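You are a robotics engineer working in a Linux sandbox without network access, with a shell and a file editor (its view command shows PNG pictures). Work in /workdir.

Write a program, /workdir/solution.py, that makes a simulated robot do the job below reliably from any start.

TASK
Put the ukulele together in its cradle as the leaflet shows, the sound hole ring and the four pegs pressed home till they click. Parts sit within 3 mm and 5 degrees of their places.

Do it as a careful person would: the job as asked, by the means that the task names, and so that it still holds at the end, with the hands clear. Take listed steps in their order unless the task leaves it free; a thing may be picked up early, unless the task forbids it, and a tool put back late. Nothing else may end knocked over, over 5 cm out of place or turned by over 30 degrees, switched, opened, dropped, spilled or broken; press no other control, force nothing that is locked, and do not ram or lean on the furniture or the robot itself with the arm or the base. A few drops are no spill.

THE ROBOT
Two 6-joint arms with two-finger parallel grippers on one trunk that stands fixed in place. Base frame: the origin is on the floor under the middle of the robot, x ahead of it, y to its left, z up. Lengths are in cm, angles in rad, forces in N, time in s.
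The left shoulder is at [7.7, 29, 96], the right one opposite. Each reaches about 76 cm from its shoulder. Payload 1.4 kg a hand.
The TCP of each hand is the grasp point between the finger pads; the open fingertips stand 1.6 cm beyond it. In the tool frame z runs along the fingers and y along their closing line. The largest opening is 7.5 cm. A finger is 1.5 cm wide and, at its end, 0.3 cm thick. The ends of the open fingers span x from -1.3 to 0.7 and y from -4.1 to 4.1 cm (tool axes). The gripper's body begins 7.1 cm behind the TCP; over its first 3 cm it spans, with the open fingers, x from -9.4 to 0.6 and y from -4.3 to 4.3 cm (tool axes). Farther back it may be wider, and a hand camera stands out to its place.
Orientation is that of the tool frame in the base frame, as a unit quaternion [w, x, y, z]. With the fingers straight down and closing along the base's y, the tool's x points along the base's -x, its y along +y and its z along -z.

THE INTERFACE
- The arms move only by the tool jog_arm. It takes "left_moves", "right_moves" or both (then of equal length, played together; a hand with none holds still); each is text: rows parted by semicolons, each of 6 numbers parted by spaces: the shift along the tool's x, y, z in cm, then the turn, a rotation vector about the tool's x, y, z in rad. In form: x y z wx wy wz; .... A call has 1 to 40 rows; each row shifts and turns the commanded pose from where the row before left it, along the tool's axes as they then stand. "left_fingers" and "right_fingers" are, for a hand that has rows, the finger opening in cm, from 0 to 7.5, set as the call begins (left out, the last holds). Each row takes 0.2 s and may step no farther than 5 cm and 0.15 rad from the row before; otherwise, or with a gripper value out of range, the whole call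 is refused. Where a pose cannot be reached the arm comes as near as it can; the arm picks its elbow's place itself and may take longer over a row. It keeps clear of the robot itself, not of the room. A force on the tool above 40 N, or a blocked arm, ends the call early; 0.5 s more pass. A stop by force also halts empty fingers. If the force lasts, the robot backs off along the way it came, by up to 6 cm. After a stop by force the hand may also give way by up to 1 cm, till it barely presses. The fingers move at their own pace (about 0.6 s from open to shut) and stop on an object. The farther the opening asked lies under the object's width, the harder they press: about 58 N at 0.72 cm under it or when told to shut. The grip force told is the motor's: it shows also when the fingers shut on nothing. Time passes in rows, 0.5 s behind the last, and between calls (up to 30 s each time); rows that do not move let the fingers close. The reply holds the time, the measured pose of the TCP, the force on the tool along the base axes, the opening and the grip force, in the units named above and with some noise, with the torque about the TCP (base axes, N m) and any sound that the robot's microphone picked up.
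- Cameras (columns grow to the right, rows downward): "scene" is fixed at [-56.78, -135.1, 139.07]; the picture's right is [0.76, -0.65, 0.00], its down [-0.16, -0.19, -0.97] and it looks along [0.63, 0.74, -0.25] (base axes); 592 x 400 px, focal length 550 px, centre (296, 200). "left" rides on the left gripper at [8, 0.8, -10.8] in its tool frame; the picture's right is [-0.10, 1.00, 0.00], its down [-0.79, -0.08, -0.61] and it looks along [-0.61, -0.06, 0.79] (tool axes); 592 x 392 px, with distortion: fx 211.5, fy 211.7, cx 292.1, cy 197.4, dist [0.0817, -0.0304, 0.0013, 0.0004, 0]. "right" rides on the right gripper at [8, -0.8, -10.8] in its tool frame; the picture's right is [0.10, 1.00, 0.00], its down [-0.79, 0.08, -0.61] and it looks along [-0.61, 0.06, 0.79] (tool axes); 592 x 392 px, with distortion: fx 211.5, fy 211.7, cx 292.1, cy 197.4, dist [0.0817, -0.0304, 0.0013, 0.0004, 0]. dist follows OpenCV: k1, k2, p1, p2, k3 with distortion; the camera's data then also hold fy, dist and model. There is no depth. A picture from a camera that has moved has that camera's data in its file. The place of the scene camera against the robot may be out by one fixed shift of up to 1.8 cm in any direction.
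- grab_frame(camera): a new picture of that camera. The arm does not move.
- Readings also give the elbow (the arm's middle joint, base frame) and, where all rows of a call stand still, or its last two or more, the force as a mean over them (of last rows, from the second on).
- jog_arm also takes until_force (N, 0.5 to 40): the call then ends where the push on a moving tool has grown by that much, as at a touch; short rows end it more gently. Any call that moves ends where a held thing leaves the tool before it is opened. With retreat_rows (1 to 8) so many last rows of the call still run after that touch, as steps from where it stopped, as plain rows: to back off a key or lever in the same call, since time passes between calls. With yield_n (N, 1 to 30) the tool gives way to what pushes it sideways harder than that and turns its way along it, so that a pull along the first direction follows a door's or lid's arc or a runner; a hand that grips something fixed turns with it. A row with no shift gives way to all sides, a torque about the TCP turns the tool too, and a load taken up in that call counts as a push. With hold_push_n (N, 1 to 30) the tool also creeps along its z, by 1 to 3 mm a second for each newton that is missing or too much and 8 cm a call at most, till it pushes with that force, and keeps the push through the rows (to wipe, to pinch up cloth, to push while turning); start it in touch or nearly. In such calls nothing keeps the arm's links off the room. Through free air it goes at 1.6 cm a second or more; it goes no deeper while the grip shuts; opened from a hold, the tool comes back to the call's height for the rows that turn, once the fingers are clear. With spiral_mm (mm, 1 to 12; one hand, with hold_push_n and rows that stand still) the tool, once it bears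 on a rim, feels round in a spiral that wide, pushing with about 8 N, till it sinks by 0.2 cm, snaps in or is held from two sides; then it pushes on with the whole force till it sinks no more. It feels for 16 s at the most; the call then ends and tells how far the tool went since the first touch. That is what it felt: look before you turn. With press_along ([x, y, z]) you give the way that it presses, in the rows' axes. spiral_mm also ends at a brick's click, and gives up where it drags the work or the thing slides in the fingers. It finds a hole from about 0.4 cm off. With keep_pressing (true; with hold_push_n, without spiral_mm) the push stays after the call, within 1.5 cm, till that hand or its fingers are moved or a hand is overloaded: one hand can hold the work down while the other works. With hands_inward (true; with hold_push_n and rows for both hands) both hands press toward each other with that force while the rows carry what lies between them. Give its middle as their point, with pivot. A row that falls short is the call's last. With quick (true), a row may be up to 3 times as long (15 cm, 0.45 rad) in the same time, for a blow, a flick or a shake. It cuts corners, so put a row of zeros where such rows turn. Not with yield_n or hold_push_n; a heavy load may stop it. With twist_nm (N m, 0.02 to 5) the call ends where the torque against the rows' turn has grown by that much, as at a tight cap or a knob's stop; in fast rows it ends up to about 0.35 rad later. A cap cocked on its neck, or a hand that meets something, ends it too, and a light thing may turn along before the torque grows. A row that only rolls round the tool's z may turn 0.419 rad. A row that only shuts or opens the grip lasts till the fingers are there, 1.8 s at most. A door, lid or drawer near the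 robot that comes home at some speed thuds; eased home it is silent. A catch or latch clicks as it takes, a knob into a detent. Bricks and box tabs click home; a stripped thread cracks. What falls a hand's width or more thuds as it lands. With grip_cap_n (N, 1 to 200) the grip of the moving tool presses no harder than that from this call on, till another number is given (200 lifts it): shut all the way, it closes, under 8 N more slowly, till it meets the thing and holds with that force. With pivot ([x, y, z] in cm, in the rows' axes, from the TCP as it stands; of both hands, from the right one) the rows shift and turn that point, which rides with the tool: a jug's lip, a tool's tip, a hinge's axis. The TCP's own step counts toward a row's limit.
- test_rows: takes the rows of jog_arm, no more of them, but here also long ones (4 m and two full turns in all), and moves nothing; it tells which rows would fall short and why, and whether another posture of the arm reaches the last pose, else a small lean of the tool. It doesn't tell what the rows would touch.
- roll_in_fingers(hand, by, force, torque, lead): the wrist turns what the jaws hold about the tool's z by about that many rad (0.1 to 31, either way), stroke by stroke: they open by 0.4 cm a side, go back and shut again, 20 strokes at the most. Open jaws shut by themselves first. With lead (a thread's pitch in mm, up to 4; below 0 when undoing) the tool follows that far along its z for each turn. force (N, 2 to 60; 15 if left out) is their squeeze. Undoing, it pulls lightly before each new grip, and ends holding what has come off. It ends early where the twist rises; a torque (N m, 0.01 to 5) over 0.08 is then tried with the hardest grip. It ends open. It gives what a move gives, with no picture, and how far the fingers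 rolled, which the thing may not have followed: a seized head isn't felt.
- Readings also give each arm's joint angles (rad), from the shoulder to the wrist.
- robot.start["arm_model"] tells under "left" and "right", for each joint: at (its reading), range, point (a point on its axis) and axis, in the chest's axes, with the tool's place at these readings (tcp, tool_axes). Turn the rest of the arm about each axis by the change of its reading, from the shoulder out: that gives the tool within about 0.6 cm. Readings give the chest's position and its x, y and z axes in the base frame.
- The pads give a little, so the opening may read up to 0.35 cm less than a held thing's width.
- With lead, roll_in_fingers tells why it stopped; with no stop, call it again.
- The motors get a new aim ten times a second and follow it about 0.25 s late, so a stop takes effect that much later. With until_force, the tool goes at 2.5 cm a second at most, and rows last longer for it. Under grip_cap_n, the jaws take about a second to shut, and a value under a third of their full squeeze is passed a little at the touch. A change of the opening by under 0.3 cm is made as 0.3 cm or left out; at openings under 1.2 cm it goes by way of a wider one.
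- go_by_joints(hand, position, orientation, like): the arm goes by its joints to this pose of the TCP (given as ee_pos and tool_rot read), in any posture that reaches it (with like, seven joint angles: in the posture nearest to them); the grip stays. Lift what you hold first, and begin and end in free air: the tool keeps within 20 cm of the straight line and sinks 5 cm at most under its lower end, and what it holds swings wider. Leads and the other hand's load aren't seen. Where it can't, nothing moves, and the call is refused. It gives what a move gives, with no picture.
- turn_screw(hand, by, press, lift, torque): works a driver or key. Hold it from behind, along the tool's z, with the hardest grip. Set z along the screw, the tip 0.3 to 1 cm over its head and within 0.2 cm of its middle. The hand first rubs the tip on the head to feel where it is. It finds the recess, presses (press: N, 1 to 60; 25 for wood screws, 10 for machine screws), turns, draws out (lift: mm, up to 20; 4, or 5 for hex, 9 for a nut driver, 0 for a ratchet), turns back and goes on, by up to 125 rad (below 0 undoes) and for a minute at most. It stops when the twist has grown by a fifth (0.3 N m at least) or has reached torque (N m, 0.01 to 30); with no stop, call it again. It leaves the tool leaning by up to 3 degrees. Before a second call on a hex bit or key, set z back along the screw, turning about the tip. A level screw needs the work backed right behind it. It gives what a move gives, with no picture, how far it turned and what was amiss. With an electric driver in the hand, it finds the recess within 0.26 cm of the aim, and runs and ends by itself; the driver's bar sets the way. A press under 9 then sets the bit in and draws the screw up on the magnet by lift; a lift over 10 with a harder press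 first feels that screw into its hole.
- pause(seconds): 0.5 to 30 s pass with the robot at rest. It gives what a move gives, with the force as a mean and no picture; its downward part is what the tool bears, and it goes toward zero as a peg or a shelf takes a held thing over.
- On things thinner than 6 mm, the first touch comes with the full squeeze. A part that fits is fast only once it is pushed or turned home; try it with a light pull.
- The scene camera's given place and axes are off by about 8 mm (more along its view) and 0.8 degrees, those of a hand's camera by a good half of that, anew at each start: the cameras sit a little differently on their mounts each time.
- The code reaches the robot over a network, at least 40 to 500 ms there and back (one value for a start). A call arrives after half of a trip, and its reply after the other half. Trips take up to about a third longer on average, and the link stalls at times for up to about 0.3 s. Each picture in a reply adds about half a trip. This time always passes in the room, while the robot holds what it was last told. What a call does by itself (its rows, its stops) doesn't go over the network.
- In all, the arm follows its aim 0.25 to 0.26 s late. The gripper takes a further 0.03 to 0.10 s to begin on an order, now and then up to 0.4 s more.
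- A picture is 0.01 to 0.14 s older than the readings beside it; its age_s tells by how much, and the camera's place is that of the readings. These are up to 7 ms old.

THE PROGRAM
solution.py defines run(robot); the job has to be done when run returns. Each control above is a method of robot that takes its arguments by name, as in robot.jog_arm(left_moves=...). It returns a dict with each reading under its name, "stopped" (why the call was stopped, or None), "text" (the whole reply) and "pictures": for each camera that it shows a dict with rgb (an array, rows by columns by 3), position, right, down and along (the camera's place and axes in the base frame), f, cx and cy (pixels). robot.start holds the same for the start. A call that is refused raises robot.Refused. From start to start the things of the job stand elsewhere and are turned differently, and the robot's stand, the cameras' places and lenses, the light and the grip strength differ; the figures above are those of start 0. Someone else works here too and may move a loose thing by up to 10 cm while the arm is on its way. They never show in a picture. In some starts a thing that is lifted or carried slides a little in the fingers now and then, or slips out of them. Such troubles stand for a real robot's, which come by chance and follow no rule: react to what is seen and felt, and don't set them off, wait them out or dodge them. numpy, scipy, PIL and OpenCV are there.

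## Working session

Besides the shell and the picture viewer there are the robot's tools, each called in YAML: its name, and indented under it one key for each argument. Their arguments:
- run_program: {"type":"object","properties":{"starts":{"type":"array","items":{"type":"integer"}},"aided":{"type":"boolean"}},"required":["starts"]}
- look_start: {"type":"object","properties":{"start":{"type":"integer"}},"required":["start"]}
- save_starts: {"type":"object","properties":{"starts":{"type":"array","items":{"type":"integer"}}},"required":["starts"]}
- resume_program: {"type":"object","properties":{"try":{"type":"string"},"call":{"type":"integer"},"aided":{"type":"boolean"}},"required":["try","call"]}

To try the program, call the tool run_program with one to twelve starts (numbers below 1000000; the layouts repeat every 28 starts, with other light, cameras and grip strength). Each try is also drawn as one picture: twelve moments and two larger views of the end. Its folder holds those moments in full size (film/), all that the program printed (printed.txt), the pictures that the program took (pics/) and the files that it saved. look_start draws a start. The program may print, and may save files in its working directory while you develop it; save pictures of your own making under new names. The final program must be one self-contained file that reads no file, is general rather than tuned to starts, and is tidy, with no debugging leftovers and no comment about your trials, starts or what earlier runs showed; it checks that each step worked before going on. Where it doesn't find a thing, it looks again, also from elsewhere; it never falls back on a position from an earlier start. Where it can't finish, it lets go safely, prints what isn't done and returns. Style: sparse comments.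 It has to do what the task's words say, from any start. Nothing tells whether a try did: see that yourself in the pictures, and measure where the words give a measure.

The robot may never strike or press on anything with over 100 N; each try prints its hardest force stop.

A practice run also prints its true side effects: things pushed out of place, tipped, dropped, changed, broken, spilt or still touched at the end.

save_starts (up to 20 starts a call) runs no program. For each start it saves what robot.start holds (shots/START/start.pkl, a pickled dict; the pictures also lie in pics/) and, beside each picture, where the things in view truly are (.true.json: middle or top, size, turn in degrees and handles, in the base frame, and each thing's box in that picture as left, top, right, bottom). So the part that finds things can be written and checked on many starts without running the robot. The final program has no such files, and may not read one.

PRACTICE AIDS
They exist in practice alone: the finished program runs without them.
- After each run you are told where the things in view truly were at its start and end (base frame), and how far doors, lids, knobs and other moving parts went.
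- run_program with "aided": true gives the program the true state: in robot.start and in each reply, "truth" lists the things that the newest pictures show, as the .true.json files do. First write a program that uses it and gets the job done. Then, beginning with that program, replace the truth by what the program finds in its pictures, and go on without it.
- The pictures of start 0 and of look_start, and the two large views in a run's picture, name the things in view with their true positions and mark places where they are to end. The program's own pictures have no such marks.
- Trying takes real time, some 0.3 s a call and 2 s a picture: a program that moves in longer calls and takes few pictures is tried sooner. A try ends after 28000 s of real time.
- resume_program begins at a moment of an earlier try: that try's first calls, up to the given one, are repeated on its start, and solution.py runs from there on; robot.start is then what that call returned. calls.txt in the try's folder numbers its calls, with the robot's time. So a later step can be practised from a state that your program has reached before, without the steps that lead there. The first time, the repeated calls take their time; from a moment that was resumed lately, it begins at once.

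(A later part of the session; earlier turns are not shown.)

```bash
cd /workdir/runs; for d in 03[4-9]_start* 040_start*; do sed 's/  */ /g; s/\[ /[/g; s/, /,/g' $d/log.txt 2>/dev/null | grep "^RELEASED neck\|^insert neck\|^ROUTE neck" | sed "s/^/$d /" | cut -c1-150; done; grep -n "def sink_neck" -A22 /workdir/dev/src_039/i_hands.py
```

```text
034_start0 ROUTE neck 4.09 left lean/tilt [-15.00 0.00] [0.00 -1.57 0.40] [-22.86 -33.98 0.78] [-13.00 1.04 4.43]
034_start0 ROUTE neck 0.95 left lean/tilt [-37.50 0.00] [0.00 -1.38 0.36] [-12.63 -13.18 1.54] True
034_start0 insert neck 0 -0.27 [0.00 0.00 0.00] [0.01 0.11 0.26 0.02 0.11 0.27] T[53.5,-13.6,78.6] y-91.0 t0 T[53.8,12.5,78.0] y-91.0 t0
034_start0 RELEASED neck [0.11 0.09 0.19] False T[53.5,-13.6,78.7] y-91.0 t0 T[53.8,12.5,78.0] y-90.0 t0
034_start1 ROUTE neck 0.63 left lean/tilt [-37.50 0.00] [0.00 -1.38 0.36] [-16.42 -32.14 2.30] True
034_start1 insert neck 0 -0.32 [0.00 0.00 0.00] [0.06 0.33 0.31 0.07 0.33 0.32] T[53.4,-13.3,78.6] y-90.0 t0 T[53.5,12.8,78.0] y-90.0 t0
034_start1 RELEASED neck [0.28 -0.04 0.52] False T[53.4,-13.4,78.7] y-90.0 t0 T[53.5,12.8,78.0] y-90.0 t0
034_start12 ROUTE neck 0.51 right lean/tilt [22.50 0.00] [0.00 -1.72 0.42] [-15.43 -35.16 2.29] True
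034_start12 insert neck 0 3.87 [-0.00 0.00 0.00] [-0.15 -0.18 -3.84 -0.15 -0.18 -3.90] T[52.7,-23.7,82.5] y-94.0 t2 T[54.0,2.4,78.0] y-92.0 t0
034_start12 insert neck 1 4.31 [0.02 0.01 -0.00] [-0.10 -0.40 -4.28 -0.10 -0.40 -4.34] T[52.7,-23.4,83.1] y-93.0 t2 T[54.0,2.4,78.0] y-92.0 t0
034_start12 insert neck 2 3.96 [-0.02 -0.00 0.00] [0.24 -0.22 -3.93 0.25 -0.22 -3.98] T[52.5,-23.6,82.8] y-93.0 t2 T[54.0,2.4,78.0] y-92.0 t0
034_start12 insert neck 3 3.93 [-0.16 0.10 0.00] [0.01 -0.21 -3.90 -0.01 -0.20 -3.96] T[52.4,-23.6,82.6] y-94.0 t3 T[54.0,2.4,78.0] y-92.0 t0
034_start12 insert neck 4 4.43 [-0.06 -0.08 0.00] [0.12 -0.51 -4.32 0.09 -0.50 -4.53] T[52.3,-23.7,82.6] y-94.0 t3 T[54.0,2.4,78.0] y-92.0 t0
034_start12 insert neck 5 4.10 [0.05 0.06 -0.00] [-0.13 -0.51 -4.06 -0.12 -0.51 -4.14] T[52.8,-23.4,82.7] y-93.0 t1 T[54.0,2.4,78.0] y-92.0 t0
034_start12 insert neck 6 -0.64 [0.06 -0.08 -0.00] [0.08 0.23 0.63 0.10 0.23 0.64] T[52.8,-23.8,78.7] y-93.0 t1 T[54.0,2.3,78.0] y-93.0 t0
034_start12 RELEASED neck [0.12 -0.24 1.07] False T[52.8,-23.8,78.7] y-93.0 t0 T[54.0,2.3,78.0] y-92.0 t0
035_start1 ROUTE neck 0.62 left lean/tilt [-37.50 0.00] [0.00 -1.38 0.36] [-16.44 -32.09 2.26] True
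035_start1 insert neck 0 3.90 [0.00 0.00 0.00] [-0.11 0.02 -3.89 -0.09 0.02 -3.90] T[52.4,-13.5,82.7] y-91.0 t1 T[52.4,-13.5,82.7] y-91.0 t1 T[52.8,12
035_start1 insert neck 1 -0.31 [0.03 0.01 -0.00] [-0.12 -0.00 0.31 -0.11 -0.00 0.32] T[52.4,-13.5,78.6] y-91.0 t0 T[52.4,-13.5,78.6] y-91.0 t0 T[52.9,
035_start1 RELEASED neck [0.11 -0.10 0.34] False T[52.5,-13.5,78.7] y-91.0 t0 T[52.5,-13.5,78.7] y-91.0 t0 T[52.9,12.7,78.0] y-91.0 t0
035_start12 ROUTE neck 1.30 right lean/tilt [7.50 0.00] [0.00 -2.69 0.37] [-16.40 -32.29 2.33] True
035_start12 insert neck 0 -0.28 [-0.00 0.00 0.00] [0.02 0.22 0.31 0.01 0.22 0.25] T[51.9,-24.0,78.6] y-92.0 t0 T[51.9,-24.0,78.6] y-92.0 t0 T[53.0,2.2
035_start12 RELEASED neck [0.09 -0.07 2.11] False T[51.9,-23.9,78.7] y-92.0 t0 T[51.9,-23.9,78.7] y-92.0 t0 T[53.0,2.2,78.0] y-92.0 t0
035_start13 ROUTE neck 0.07 left lean/tilt [-15.00 0.00] [0.00 -1.57 0.40] [-7.51 -30.16 1.42] True
035_start13 insert neck 0 -0.34 [-0.00 0.00 0.00] [-0.01 0.27 0.33 0.00 0.27 0.34] T[48.1,-3.3,78.6] y-90.0 t0 T[48.1,-3.3,78.6] y-90.0 t0 T[48.0,22.9
035_start13 RELEASED neck [0.24 -0.11 0.55] False T[48.1,-3.3,78.7] y-90.0 t0 T[48.1,-3.3,78.7] y-90.0 t0 T[48.0,22.9,78.0] y-90.0 t0
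035_start14 ROUTE neck 0.17 left lean/tilt [-22.50 0.00] [0.00 -1.51 0.42] [-16.45 -32.23 2.34] True
035_start14 insert neck 0 4.41 [0.00 0.00 0.00] [-0.15 -0.01 -4.30 -0.15 0.01 -4.52] T[52.3,-8.9,80.9] y-93.0 t9 T[52.3,-8.9,80.9] y-93.0 t9 T[53.6,17
035_start14 insert neck 1 -0.31 [0.01 -0.00 0.00] [0.08 0.23 0.31 0.08 0.23 0.32] T[52.1,-8.8,78.7] y-93.0 t0 T[52.1,-8.8,78.7] y-93.0 t0 T[53.6,17.3,
035_start14 RELEASED neck [0.16 0.02 0.22] False T[52.1,-8.8,78.7] y-93.0 t1 T[52.1,-8.8,78.7] y-93.0 t1 T[53.6,17.3,78.0] y-93.0 t0
036_start1 ROUTE neck 0.61 left lean/tilt [-37.50 0.00] [0.00 -1.38 0.36] [-16.44 -32.07 2.27] True
036_start1 insert neck 0 3.86 [-0.09 0.04 -3.86 -0.09 0.04 -3.86] T[52.0,-13.5,82.7] y-92.0 t1 T[52.0,-13.5,82.7] y-92.0 t1
036_start1 insert neck 1 -0.31 [0.17 0.23 0.30 0.16 0.23 0.31] T[52.0,-13.5,78.6] y-92.0 t0 T[52.0,-13.5,78.6] y-92.0 t0
036_start1 RELEASED neck False T[52.0,-13.5,78.7] y-92.0 t0 T[52.0,-13.5,78.7] y-92.0 t0
036_start12 ROUTE neck 1.35 right lean/tilt [7.50 0.00] [0.00 -2.69 0.37] [-16.39 -32.27 2.33] True
036_start12 insert neck 0 -0.29 [0.02 0.16 0.29 0.02 0.16 0.29] T[52.5,-24.0,78.6] y-92.0 t0 T[52.5,-24.0,78.6] y-92.0 t0
036_start12 RELEASED neck False T[52.5,-24.0,78.7] y-92.0 t0 T[52.5,-24.0,78.7] y-92.0 t0
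036_start13 ROUTE neck 0.13 left lean/tilt [-7.50 0.00] [0.00 -1.63 0.37] [-7.39 -30.21 1.38] True
036_start13 insert neck 0 3.96 [-0.02 -0.09 -3.95 -0.01 -0.09 -3.97] T[48.3,-3.0,82.3] y-89.0 t2 T[48.3,-3.0,82.3] y-89.0 t2
036_start13 insert neck 1 3.89 [0.02 0.09 -3.90 0.01 0.09 -3.89] T[48.0,-3.2,82.4] y-90.0 t1 T[48.0,-3.2,82.4] y-90.0 t1
036_start13 insert neck 2 3.97 [-0.10 0.08 -3.98 -0.10 0.08 -3.97] T[48.3,-3.2,82.6] y-89.0 t1 T[48.3,-3.2,82.6] y-89.0 t1
036_start13 insert neck 3 3.99 [0.21 -0.07 -3.99 0.21 -0.07 -3.99] T[48.0,-3.0,82.5] y-89.0 t1 T[48.0,-3.0,82.5] y-89.0 t1
036_start13 insert neck 4 4.05 [-0.08 -0.23 -4.04 -0.09 -0.23 -4.05] T[48.2,-2.9,82.5] y-90.0 t2 T[48.2,-2.9,82.5] y-90.0 t2
036_start13 insert neck 5 -0.17 [0.17 0.03 0.18 0.17 0.03 0.17] T[48.1,-3.2,78.6] y-89.0 t1 T[48.1,-3.2,78.6] y-89.0 t1
036_start13 RELEASED neck False T[48.1,-3.2,78.7] y-89.0 t0 T[48.1,-3.2,78.7] y-89.0 t0
036_start14 ROUTE neck 0.17 left lean/tilt [-22.50 0.00] [0.00 -1.51 0.42] [-16.47 -32.22 2.34] True
036_start14 insert neck 0 -0.31 [0.09 0.12 0.31 0.09 0.12 0.31] T[52.3,-8.9,78.7] y-93.0 t0 T[52.3,-8.9,78.7] y-93.0 t0
036_start14 RELEASED neck False T[52.3,-9.0,78.7] y-93.0 t0 T[52.3,-9.0,78.7] y-93.0 t0
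037_start11 ROUTE neck 5.98 right lean/tilt [7.50 0.00] [0.00 -4.19 0.37] [-20.97 -16.12 0.85] [-9.00 -13.96 4.43]
037_start11 ROUTE neck 0.55 left lean/tilt [-30.00 0.00] [0.00 -2.43 0.40] [-9.03 -27.77 1.40] True
037_start11 insert neck 0 True -0.16 [0.06 -0.24 0.00] T[51.5,-8.4,78.6] y-90.0 t0 T[51.5,-8.4,78.6] y-90.0 t0
037_start11 RELEASED neck False T[51.6,-8.4,78.7] y-90.0 t0 T[51.6,-8.4,78.7] y-90.0 t0
037_start2 ROUTE neck 0.61 left lean/tilt [-37.50 0.00] [0.00 -1.38 0.36] [-16.45 -32.19 2.33] True
037_start2 insert neck 0 True -0.18 [-0.09 -0.07 -0.00] T[51.9,-13.6,78.7] y-93.0 t0 T[51.9,-13.6,78.7] y-93.0 t0
037_start2 RELEASED neck False T[52.0,-13.7,78.7] y-92.0 t0 T[52.0,-13.7,78.7] y-92.0 t0
037_start3 ROUTE neck 0.85 left lean/tilt [-45.00 0.00] [0.00 -1.35 0.28] [-16.43 -32.12 2.26] True
037_start3 insert neck 0 True -0.15 [0.01 -0.36 -0.00] T[52.6,-18.4,78.6] y-90.0 t0 T[52.6,-18.4,78.6] y-90.0 t0
037_start3 RELEASED neck False T[52.7,-18.5,78.7] y-90.0 t0 T[52.7,-18.5,78.7] y-90.0 t0
037_start5 ROUTE neck 0.17 left lean/tilt [-22.50 0.00] [0.00 -1.51 0.42] [-16.46 -32.23 2.31] True
037_start5 insert neck 0 False 4.00 [0.23 -0.18 -0.00] T[53.1,-3.7,82.9] y-91.0 t1 T[53.1,-3.7,82.9] y-91.0 t1
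037_start5 insert neck 1 True -0.31 [-0.07 -0.14 0.00] T[52.8,-3.7,78.7] y-91.0 t0 T[52.8,-3.7,78.7] y-91.0 t0
037_start5 RELEASED neck False T[52.8,-3.7,78.7] y-91.0 t0 T[52.8,-3.7,78.7] y-91.0 t0
039_start11 ROUTE neck 6.02 right lean/tilt [7.50 0.00] [0.00 -4.19 0.37] [-21.01 -16.11 0.89] [-9.00 -13.96 4.43]
039_start11 ROUTE neck 5.83 right lean/tilt [-15.00 0.00] [0.00 -1.57 0.40] [-10.84 -31.09 1.29] [-11.00 -12.04 4.43]
039_start11 ROUTE neck 2.44 left lean/tilt [-7.44 7.00] [-0.05 -1.63 0.10] [-10.95 2.18 1.43] True
039_start11 insert neck 0 False 4.07 [0.09 0.02 0.00] T[47.9,-9.1,82.3] y-96.0 t2 T[47.9,-9.1,82.3] y-96.0 t2
039_start11 insert neck 1 False 3.99 [0.10 -0.09 -0.00] T[47.9,-9.2,82.5] y-96.0 t1 T[47.9,-9.2,82.5] y-96.0 t1
039_start11 insert neck 2 False 4.08 [0.16 -0.16 -0.00] T[48.0,-9.3,82.6] y-96.0 t1 T[48.0,-9.3,82.6] y-96.0 t1
039_start11 insert neck 3 False 4.07 [0.14 0.07 0.00] T[48.0,-9.1,82.3] y-96.0 t2 T[48.0,-9.1,82.3] y-96.0 t2
039_start11 insert neck 4 False 4.05 [-0.19 0.29 0.00] T[47.6,-8.8,82.0] y-96.0 t3 T[47.6,-8.8,82.0] y-96.0 t3
039_start11 insert neck 5 False 4.06 [0.08 0.19 0.00] T[47.8,-8.9,82.6] y-97.0 t1 T[47.8,-8.9,82.6] y-97.0 t1
039_start11 insert neck 6 False 4.47 [0.17 0.07 0.00] T[48.0,-9.1,83.1] y-96.0 t1 T[48.0,-9.1,83.1] y-96.0 t1
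039_start11 ROUTE neck 0.42 left lean/tilt [-22.50 0.00] [0.00 -2.51 0.42] [-8.87 -28.22 1.28] True
039_start11 insert neck 0 True -0.21 [0.02 -0.29 -0.00] T[48.0,-9.3,78.7] y-96.0 t0 T[48.0,-9.3,78.7] y-96.0 t0
039_start11 RELEASED neck False T[48.0,-9.4,78.7] y-96.0 t0 T[48.0,-9.4,78.7] y-96.0 t0
039_start18 ROUTE neck 0.86 left lean/tilt [-45.00 0.00] [0.00 -1.35 0.28] [-16.43 -32.18 2.31] True
039_start18 insert neck 0 False 4.13 [-0.18 0.04 0.00] T[46.7,-19.6,82.7] y-97.0 t1 T[46.7,-19.6,82.7] y-97.0 t1
039_start18 insert neck 1 False 4.96 [0.22 -0.05 0.00] T[46.9,-19.8,83.6] y-97.0 t0 T[46.9,-19.8,83.6] y-97.0 t0
039_start18 insert neck 2 False 4.15 [-0.14 0.36 0.00] T[46.4,-19.4,81.1] y-98.0 t7 T[46.4,-19.4,81.1] y-98.0 t7
039_start18 insert neck 3 False 4.17 [0.23 -0.21 0.00] T[46.8,-19.9,82.9] y-97.0 t1 T[46.8,-19.9,82.9] y-97.0 t1
039_start18 insert neck 4 False 4.16 [0.17 0.17 0.00] T[46.9,-19.6,82.3] y-97.0 t2 T[46.9,-19.6,82.3] y-97.0 t2
039_start18 insert neck 5 False 4.07 [-0.01 -0.12 -0.00] T[46.6,-19.8,82.9] y-98.0 t1 T[46.6,-19.8,82.9] y-98.0 t1
039_start18 insert neck 6 False 4.20 [0.21 -0.12 0.00] T[46.9,-19.9,83.0] y-97.0 t0 T[46.9,-19.9,83.0] y-97.0 t0
039_start18 ROUTE neck 1.93 left lean/tilt [-45.00 0.00] [0.00 -3.85 0.28] [-12.94 -13.03 1.38] True
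039_start18 insert neck 0 False 4.20 [0.06 0.06 -0.00] T[46.9,-19.7,82.7] y-97.0 t0 T[46.9,-19.7,82.7] y-97.0 t0
039_start18 insert neck 1 False 4.27 [0.24 -0.01 -0.00] T[46.8,-19.9,82.6] y-98.0 t1 T[46.8,-19.9,82.6] y-98.0 t1
039_start18 insert neck 2 False 4.12 [0.01 -0.05 -0.00] T[46.7,-19.9,82.5] y-97.0 t1 T[46.7,-19.9,82.5] y-97.0 t1
039_start18 insert neck 3 False 4.26 [0.05 0.02 0.00] T[46.6,-20.0,81.0] y-97.0 t7 T[46.6,-20.0,81.0] y-97.0 t7
039_start18 insert neck 4 False 3.86 [0.03 0.03 0.00] T[46.6,-19.8,82.5] y-98.0 t1 T[46.6,-19.8,82.5] y-98.0 t1
039_start18 insert neck 5 False 4.35 [0.07 -0.11 0.00] T[46.6,-19.9,82.6] y-98.0 t2 T[46.6,-19.9,82.6] y-98.0 t2
039_start18 insert neck 6 False 4.14 [-0.02 -0.04 0.00] T[46.5,-19.9,82.5] y-98.0 t1 T[46.5,-19.9,82.5] y-98.0 t1
039_start18 ROUTE neck 2.27 left lean/tilt [-29.75 7.00] [-0.06 -2.43 0.13] [-12.96 -13.36 1.39] True
039_start18 ROUTE neck 2.53 left lean/tilt [-37.17 7.00] [-0.05 -5.38 0.10] [-13.07 -12.75 1.31] True
039_start18 insert neck 0 True 0.19 [-0.03 -0.33 0.00] T[46.9,-19.9,78.7] y-96.0 t2 T[46.9,-19.9,78.7] y-96.0 t2
039_start18 RELEASED neck False T[46.9,-20.0,78.7] y-97.0 t2 T[46.9,-20.0,78.7] y-97.0 t2
039_start3 ROUTE neck 0.86 left lean/tilt [-45.00 0.00] [0.00 -1.35 0.28] [-16.43 -32.15 2.28] True
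039_start3 insert neck 0 False 4.13 [0.01 0.10 -0.00] T[48.4,-19.2,81.6] y-96.0 t4 T[48.4,-19.2,81.6] y-96.0 t4
039_start3 insert neck 1 False 4.30 [-0.02 0.39 -0.00] T[48.4,-19.2,81.9] y-96.0 t4 T[48.4,-19.2,81.9] y-96.0 t4
039_start3 insert neck 2 False 4.19 [-0.15 -0.10 -0.00] T[48.3,-19.3,82.8] y-95.0 t0 T[48.3,-19.3,82.8] y-95.0 t0
039_start3 insert neck 3 False 4.40 [0.05 -0.20 0.00] T[48.4,-19.5,82.8] y-96.0 t1 T[48.4,-19.5,82.8] y-96.0 t1
039_start3 insert neck 4 False 4.16 [0.11 0.52 -0.00] T[48.4,-19.5,81.8] y-96.0 t2 T[48.4,-19.5,81.8] y-96.0 t2
039_start3 insert neck 5 False 4.12 [0.07 -0.41 0.00] T[48.6,-19.9,82.7] y-95.0 t0 T[48.6,-19.9,82.7] y-95.0 t0
039_start3 insert neck 6 True -0.07 [-0.13 -0.14 0.00] T[48.7,-19.6,78.7] y-95.0 t0 T[48.7,-19.6,78.7] y-95.0 t0
039_start3 RELEASED neck False T[48.8,-19.6,78.7] y-94.0 t0 T[48.8,-19.6,78.7] y-94.0 t0
039_start5 ROUTE neck 0.07 left lean/tilt [-15.00 0.00] [0.00 -1.57 0.40] [-16.46 -32.23 2.31] True
039_start5 insert neck 0 True -0.32 [-0.12 -0.09 -0.00] T[49.9,-4.6,78.7] y-95.0 t0 T[49.9,-4.6,78.7] y-95.0 t0
039_start5 RELEASED neck False T[49.9,-4.6,78.7] y-95.0 t0 T[49.9,-4.6,78.7] y-95.0 t0
040_start0 ROUTE neck 3.82 left lean/tilt [-15.00 0.00] [0.00 -1.57 0.40] [-22.81 -33.93 0.76] [-13.00 13.04 4.43]
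040_start0 ROUTE neck 0.51 left lean/tilt [-30.00 0.00] [0.00 -1.43 0.40] [-12.85 -0.96 1.41] True
040_start0 insert neck 0 True 0.04 [0.01 -0.05 0.00] T[48.5,-14.6,78.7] y-97.0 t0 T[48.5,-14.6,78.7] y-97.0 t0
040_start0 RELEASED neck False T[48.5,-14.6,78.7] y-97.0 t0 T[48.5,-14.6,78.7] y-97.0 t0
040_start18 ROUTE neck 0.86 left lean/tilt [-45.00 0.00] [0.00 -1.35 0.28] [-16.42 -32.24 2.31] True
040_start18 insert neck 0 False 4.28 [0.05 -0.12 0.00] T[45.9,-19.3,83.9] y-98.0 t8 T[45.9,-19.3,83.9] y-98.0 t8
040_start18 insert neck 1 False 1.21 [-0.20 -0.12 -0.00] T[45.7,-19.4,79.1] y-98.0 t3 T[45.7,-19.4,79.1] y-98.0 t3
164:    def sink_neck(self, fit, off):
165-        arm, seat = fit.arm, fit.seat
166-        fit.hover(.35, off)
167-        fit.advance(seat.entry - .6, off, steer_till=.4, patience=.45)
168-        arm.relax()
169-        self.look(arm, fit.part)
170-        if fit.left() < seat.entry - .3:
171-            arm.press(fit.goal(), apply(fit.part.T, seat.probes.mean(0) + 2 * Z), seat.way, 4, sway=1.3 * DEG)
172-        return fit.left() < .3
173-
174-    def sink_ring(self, fit, off):
175-        fit.hover(.35, off)
176-        fit.advance(0, off, stride=.2, steer_till=.5, patience=.55)
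177-        return fit.left() < .6
178-
179-    def wipe_in(self, fit, off):
180-        """Sets the part down beside its seat, which tells the rim's height, and wipes it to and fro till it drops."""
181-        arm, ahead = fit.arm, unit(fit.arm.T[:3, 0] * (-1, -1, 0))
182-        rim = fit.touch_down(fit.seat.entry, off - .55 * ahead)
183-        dropped = lambda: fit.left() < min(rim - .28, .25)
184-        for k, aside in enumerate((0, .09, -.09)):
185-            way = ahead * (-1) ** k
186-            T = fit.goal(0, off + .52 * way + aside * np.cross(Z, ahead))
```

```bash
cd /workdir/runs/040_start0; sed 's/  */ /g; s/\[ /[/g; s/, /,/g' log.txt | awk '/ROUTE neck/{f=1} /ROUTE fretboard/{f=0} f' | grep -v "snap\|^travel" | sed 's/T\[[^T]*$//' | cut -c1-170 | head -90
```

```text
ROUTE neck 3.82 left lean/tilt [-15.00 0.00] [0.00 -1.57 0.40] [-22.81 -33.93 0.76] [-13.00 13.04 4.43]
look left 0.76 [0.32 0.06 -0.06 0.35 0.06 0.13] neck 0.75 190
look left 0.73 [0.04 -0.00 -0.05 -0.10 -0.04 0.10] neck 0.67 200
 refit neck 0.67 1.40 1.00
 adv 1.65 0 0.00 [-0.06 0.04 -0.01] [-24.13 -21.27 4.55] [0.23 0.44 -0.14] 
 adv 0.86 0.45 -0.35 [0.02 -0.01 0.00] [-24.05 -21.47 3.78] [0.17 -0.04 -0.08] 
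 adv 0.70 0.45 -0.05 [0.05 0.08 -0.02] [-24.02 -21.41 3.61] [-0.01 0.17 -0.19] 
 adv 0.09 0.45 -0.21 [0.10 0.01 -0.00] [-23.97 -21.60 3.03] [-0.29 -0.27 -0.14] 
 adv 0.10 0.15 -0.05 [-0.06 -0.00 0.00] [-24.14 -21.62 3.04] [0.08 0.20 0.05] 
 adv -0.06 0.30 -0.07 [-0.03 -0.03 0.01] [-24.11 -21.68 2.88] [0.04 0.12 0.09] 
gripped neck 4.31 4.25 [0.05 -0.04 0.02 -0.04 -0.39 -0.24]
look left 0.81 [0.00 0.07 0.03 0.05 0.10 -0.06] neck 0.59 179
 held [0.06 -0.08 -0.05 -0.44 0.67 -0.27] [-23.21 -33.34 2.97] [-3.24 4.69] T[39.7,-20.3,77.6] y-84.0 t5 
 refit neck 0.59 1.23 0.97
look left 0.87 [-0.29 0.15 -0.01 -1.33 -0.95 -0.11] body 0.76 214 neck 0.67 178 fretboard 0.86 553 ring 0.99 256 bridge 0.85 20 saddle 1.00 55
 held [-0.02 0.00 -0.04 -0.08 0.03 -0.10] [-12.52 -1.11 3.83] [1.69 3.99] T[50.5,12.0,78.7] y-90.0 t4 
 refit neck 0.67 0.93 0.97
 adv 2.23 0 0.00 [0.34 -0.07 0.00] [-12.69 11.29 5.83] [-1.73 -1.01 -0.09] T[50.5,12.0,78.7] y-90.0 t4 
 adv 1.68 0.35 -0.20 [-0.10 -0.01 0.00] [-13.12 11.35 5.28] [-0.18 -0.34 -0.02] T[50.0,12.1,78.0] y-90.0 t4 
 adv 1.50 0.35 -0.03 [0.18 -0.07 0.00] [-12.85 11.29 5.10] [-0.55 0.01 0.22] T[50.2,12.0,77.8] y-90.0 t5 
 adv 1.06 0.35 -0.12 [0.02 -0.09 0.00] [-13.00 11.27 4.65] [0.04 -0.03 0.25] T[50.0,12.0,77.3] y-90.0 t5 
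 adv 0.74 0.35 -0.09 [0.01 -0.07 0.00] [-13.02 11.29 4.34] [0.08 -0.02 -0.30] T[50.1,12.0,77.0] y-90.0 t5 
 adv 0.27 0.35 -0.21 [-0.06 0.08 0.00] [-13.09 11.44 3.87] [0.17 0.11 -0.23] T[50.0,12.2,76.5] y-90.0 t5 
 adv 0.03 0.35 -0.10 [-0.00 0.05 -0.00] [-13.02 11.40 3.63] [0.10 -0.02 0.17] T[50.0,12.1,76.3] y-90.0 t5 
 adv -0.09 0.23 0.02 [0.02 -0.02 0.00] [-13.00 11.34 3.51] [-0.15 -0.24 -0.30] T[50.1,12.1,76.2] y-90.0 t5 
 adv -0.10 0.38 0.16 [0.03 -0.01 0.00] [-12.99 11.35 3.50] [-0.13 -0.18 -0.06] T[50.1,12.1,76.2] y-90.0 t5 
 adv -0.10 0.15 0.30 [0.03 -0.04 0.00] [-12.99 11.32 3.49] [-0.13 -0.15 -0.01] T[50.1,12.1,76.2] y-90.0 t5 
 adv -0.12 0.30 0.43 [0.03 -0.03 0.00] [-13.00 11.33 3.48] [-0.12 -0.05 0.02] T[50.1,12.1,76.2] y-90.0 t5 
 adv -0.12 0.45 0.58 [0.03 -0.03 0.00] [-13.00 11.33 3.48] [-0.12 -0.05 0.02] T[50.1,12.1,76.2] y-90.0 t5 
 adv -0.13 0.60 0.72 [0.03 -0.04 0.00] [-12.99 11.32 3.47] [-0.12 -0.08 0.02] T[50.1,12.1,76.2] y-90.0 t5 
 adv -0.14 0.75 0.86 [0.05 -0.04 -0.00] [-12.98 11.32 3.46] [-0.17 -0.07 0.03] T[50.1,12.1,76.2] y-90.0 t5 
look left 0.82 [0.01 -0.03 0.01 -0.27 -0.03 0.05] body 0.68 193 neck 0.65 198 fretboard 0.84 536 ring 1.00 256 bridge 0.87 58 saddle 0.99 67
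 refit neck 0.65 0.98 1.00
HAUL left -8.68 4.69 [4.00 20.50 0.25] 45.00
HAUL right -14.02 5.20 [1.50 -27.00 2.60] 40.00
look left 0.81 [0.03 -0.03 0.22 0.61 0.36 -0.24] body 1.00 99 ring 0.80 80 nut 0.78 37 saddle 0.83 35
 adv 1.62 0 0.00 [0.06 0.00 0.06] [3.13 20.50 2.09] [0.11 -0.04 0.23] 
 adv 1.37 0.45 0.19 [0.25 0.05 0.25] [3.50 20.55 2.09] [-0.02 -0.40 0.14] 
 adv 0.82 0.45 0.10 [-0.35 0.02 -0.35] [3.29 20.52 1.11] [0.05 0.57 0.09] 
 adv 0.41 0.45 0.13 [0.21 0.05 0.21] [4.14 20.55 1.37] [-0.23 -0.22 -0.20] 
 adv 0.08 0.41 0.21 [-0.09 -0.09 -0.09] [4.07 20.41 0.85] [0.21 0.17 0.08] 
 adv -0.15 0.15 0.14 [0.05 0.02 0.05] [4.37 20.52 0.82] [-0.12 -0.09 0.11] 
gripped board 1.60 1.48 [-0.02 0.00 -0.05 -0.03 -0.12 0.40]
look right 0.82 [-0.08 0.06 0.03 0.17 0.90 -0.21] body 0.83 141 peg 0.96 35 peg 0.93 72
 adv 1.55 0 0.00 [-0.03 0.10 -0.02] [0.75 -26.90 4.37] [-0.31 -0.03 0.02] 
 adv 1.14 0.45 0.04 [0.03 0.06 0.03] [1.07 -26.94 4.11] [-0.10 -0.05 0.08] 
 adv 0.70 0.45 0.05 [-0.04 0.10 -0.03] [1.28 -26.90 3.71] [-0.07 -0.04 0.10] 
 adv 0.30 0.45 0.10 [0.08 -0.03 0.07] [1.66 -27.03 3.50] [0.08 0.05 -0.30] 
 adv 0.07 0.30 0.17 [0.16 0.02 0.13] [1.89 -26.98 3.39] [-0.08 -0.29 0.13] 
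 adv -0.22 0.15 0.03 [-0.20 -0.04 -0.17] [1.72 -27.04 2.87] [0.05 0.26 0.02] 
gripped board 2.09 2.00 [0.12 0.11 -0.08 -0.32 0.12 0.12]
 press r 1.75 14.02 [0.00 0.08 0.00] [-0.36 -2.88 0.19] 
 press r 3.49 13.97 [0.00 0.13 -0.01] [-0.28 -2.84 0.28] 
 press r 5.25 13.94 [0.00 0.18 -0.03] [-0.19 -2.83 0.31] 
 press r 6.87 13.81 [0.00 0.19 -0.10] [-0.29 -2.57 0.36] 
 press r 8.05 13.40 [0.00 0.20 -0.10] [-0.21 -2.09 0.14] 
 press r 9.05 12.87 [0.00 0.13 -0.17] [-0.26 -1.68 -0.30] 
 press r 9.74 12.14 [0.00 0.05 -0.18] [-0.28 -1.36 -0.86] 
 press r 10.27 11.29 [-0.00 -0.06 -0.19] [-0.29 -1.23 -1.68] 
 press r 10.69 10.38 [-0.00 -0.23 -0.21] [-0.29 -1.07 -2.39] 
 press l 0.19 7.61 [0.00 -0.49 0.05] [-0.30 -0.02 -1.99] 
 press r 10.66 9.16 [0.00 -0.36 -0.23] [-0.40 -0.59 -3.06] 
 press l 0.75 6.79 [0.00 -0.63 -0.03] [-0.27 -0.49 -2.42] 
 press r 10.69 7.98 [0.00 -0.43 -0.26] [-0.24 -0.31 -3.34] 
 press l 1.05 5.79 [0.00 -0.81 -0.04] [-0.53 -0.19 -2.64] 
 press r 10.86 6.90 [0.00 -0.53 -0.29] [-0.18 -0.36 -3.58] 
 press l 0.98 4.54 [-0.00 -0.95 -0.08] [-0.62 0.24 -2.84] 
 press r 10.66 5.56 [0.00 -0.56 -0.34] [-0.23 0.05 -3.66] 
 press l 1.00 3.35 [0.00 -1.07 -0.09] [-0.71 0.42 -2.92] 
 press r 10.17 4.01 [0.00 -0.71 -0.34] [-0.40 0.78 -4.11] 
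 press l 1.04 2.18 [0.00 -1.21 -0.11] [-0.74 0.44 -3.19] 
 press r 9.58 2.38 [0.00 -0.83 -0.34] [-0.37 0.95 -4.51] 
 press l 0.93 0.90 [-0.00 -1.38 -0.15] [-0.80 0.55 -3.56] 
 press r 9.17 0.89 [0.00 -0.95 -0.35] [-0.18 0.76 -4.87] 
 press l 0.80 -0.39 [0.00 -1.59 -0.15] [-0.98 0.69 -3.96] 
 press r 8.68 -0.67 [0.00 -1.02 -0.37] [-0.22 0.79 -5.17] 
look left 0.84 [-0.02 0.21 -0.08 0.23 0.08 -0.02] body 0.82 99 nut 0.77 37 saddle 0.94 33
HAULED [11.28 2.73] 6.30 [-52.76 -16.63 -75.27] T[51.6,11.5,78.0] y-96.0 t0 
look right 0.83 [0.07 -0.13 -0.25 -0.17 -0.59 0.16] body 0.82 163 peg 0.98 43 peg 0.97 71
HAULED [11.28 2.73] 6.30 [-46.05 -15.91 -75.43] T[51.6,11.5,78.0] y-96.0 t0 
CHECKPOINT 2 done 0 call 136 pics 16 t 294
CHECKPOINT 3 done 0 call 136 pics 16 t 294
ROUTE neck 0.51 left lean/tilt [-30.00 0.00] [0.00 -1.43 0.40] [-12.85 -0.96 1.41] True
look left 0.82 [-0.13 0.12 -0.17 -0.46 0.24 0.39] body 0.69 182 neck 0.64 169 fretboard 0.87 552 ring 0.99 231 saddle 1.00 64
 refit neck 0.64 0.96 1.00
look left 0.84 [0.04 -0.03 -0.04 -0.05 0.10 -0.00] body 0.71 206 neck 0.69 169 fretboard 0.89 619 ring 0.99 282 bridge 0.98 56 saddle 0.96 26
 refit neck 0.69 0.98 1.00
 adv 1.58 0 0.00 [-0.06 0.05 -0.02] [-13.01 11.93 5.08] [0.03 0.03 0.14] 
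 adv 1.14 0.45 0.01 [-0.09 0.04 -0.02] [-13.04 11.74 4.68] [-0.24 -0.06 -0.35] 
 adv 0.64 0.45 -0.04 [-0.20 -0.00 0.00] [-13.15 11.48 4.25] [0.38 -0.09 -0.19] 
```

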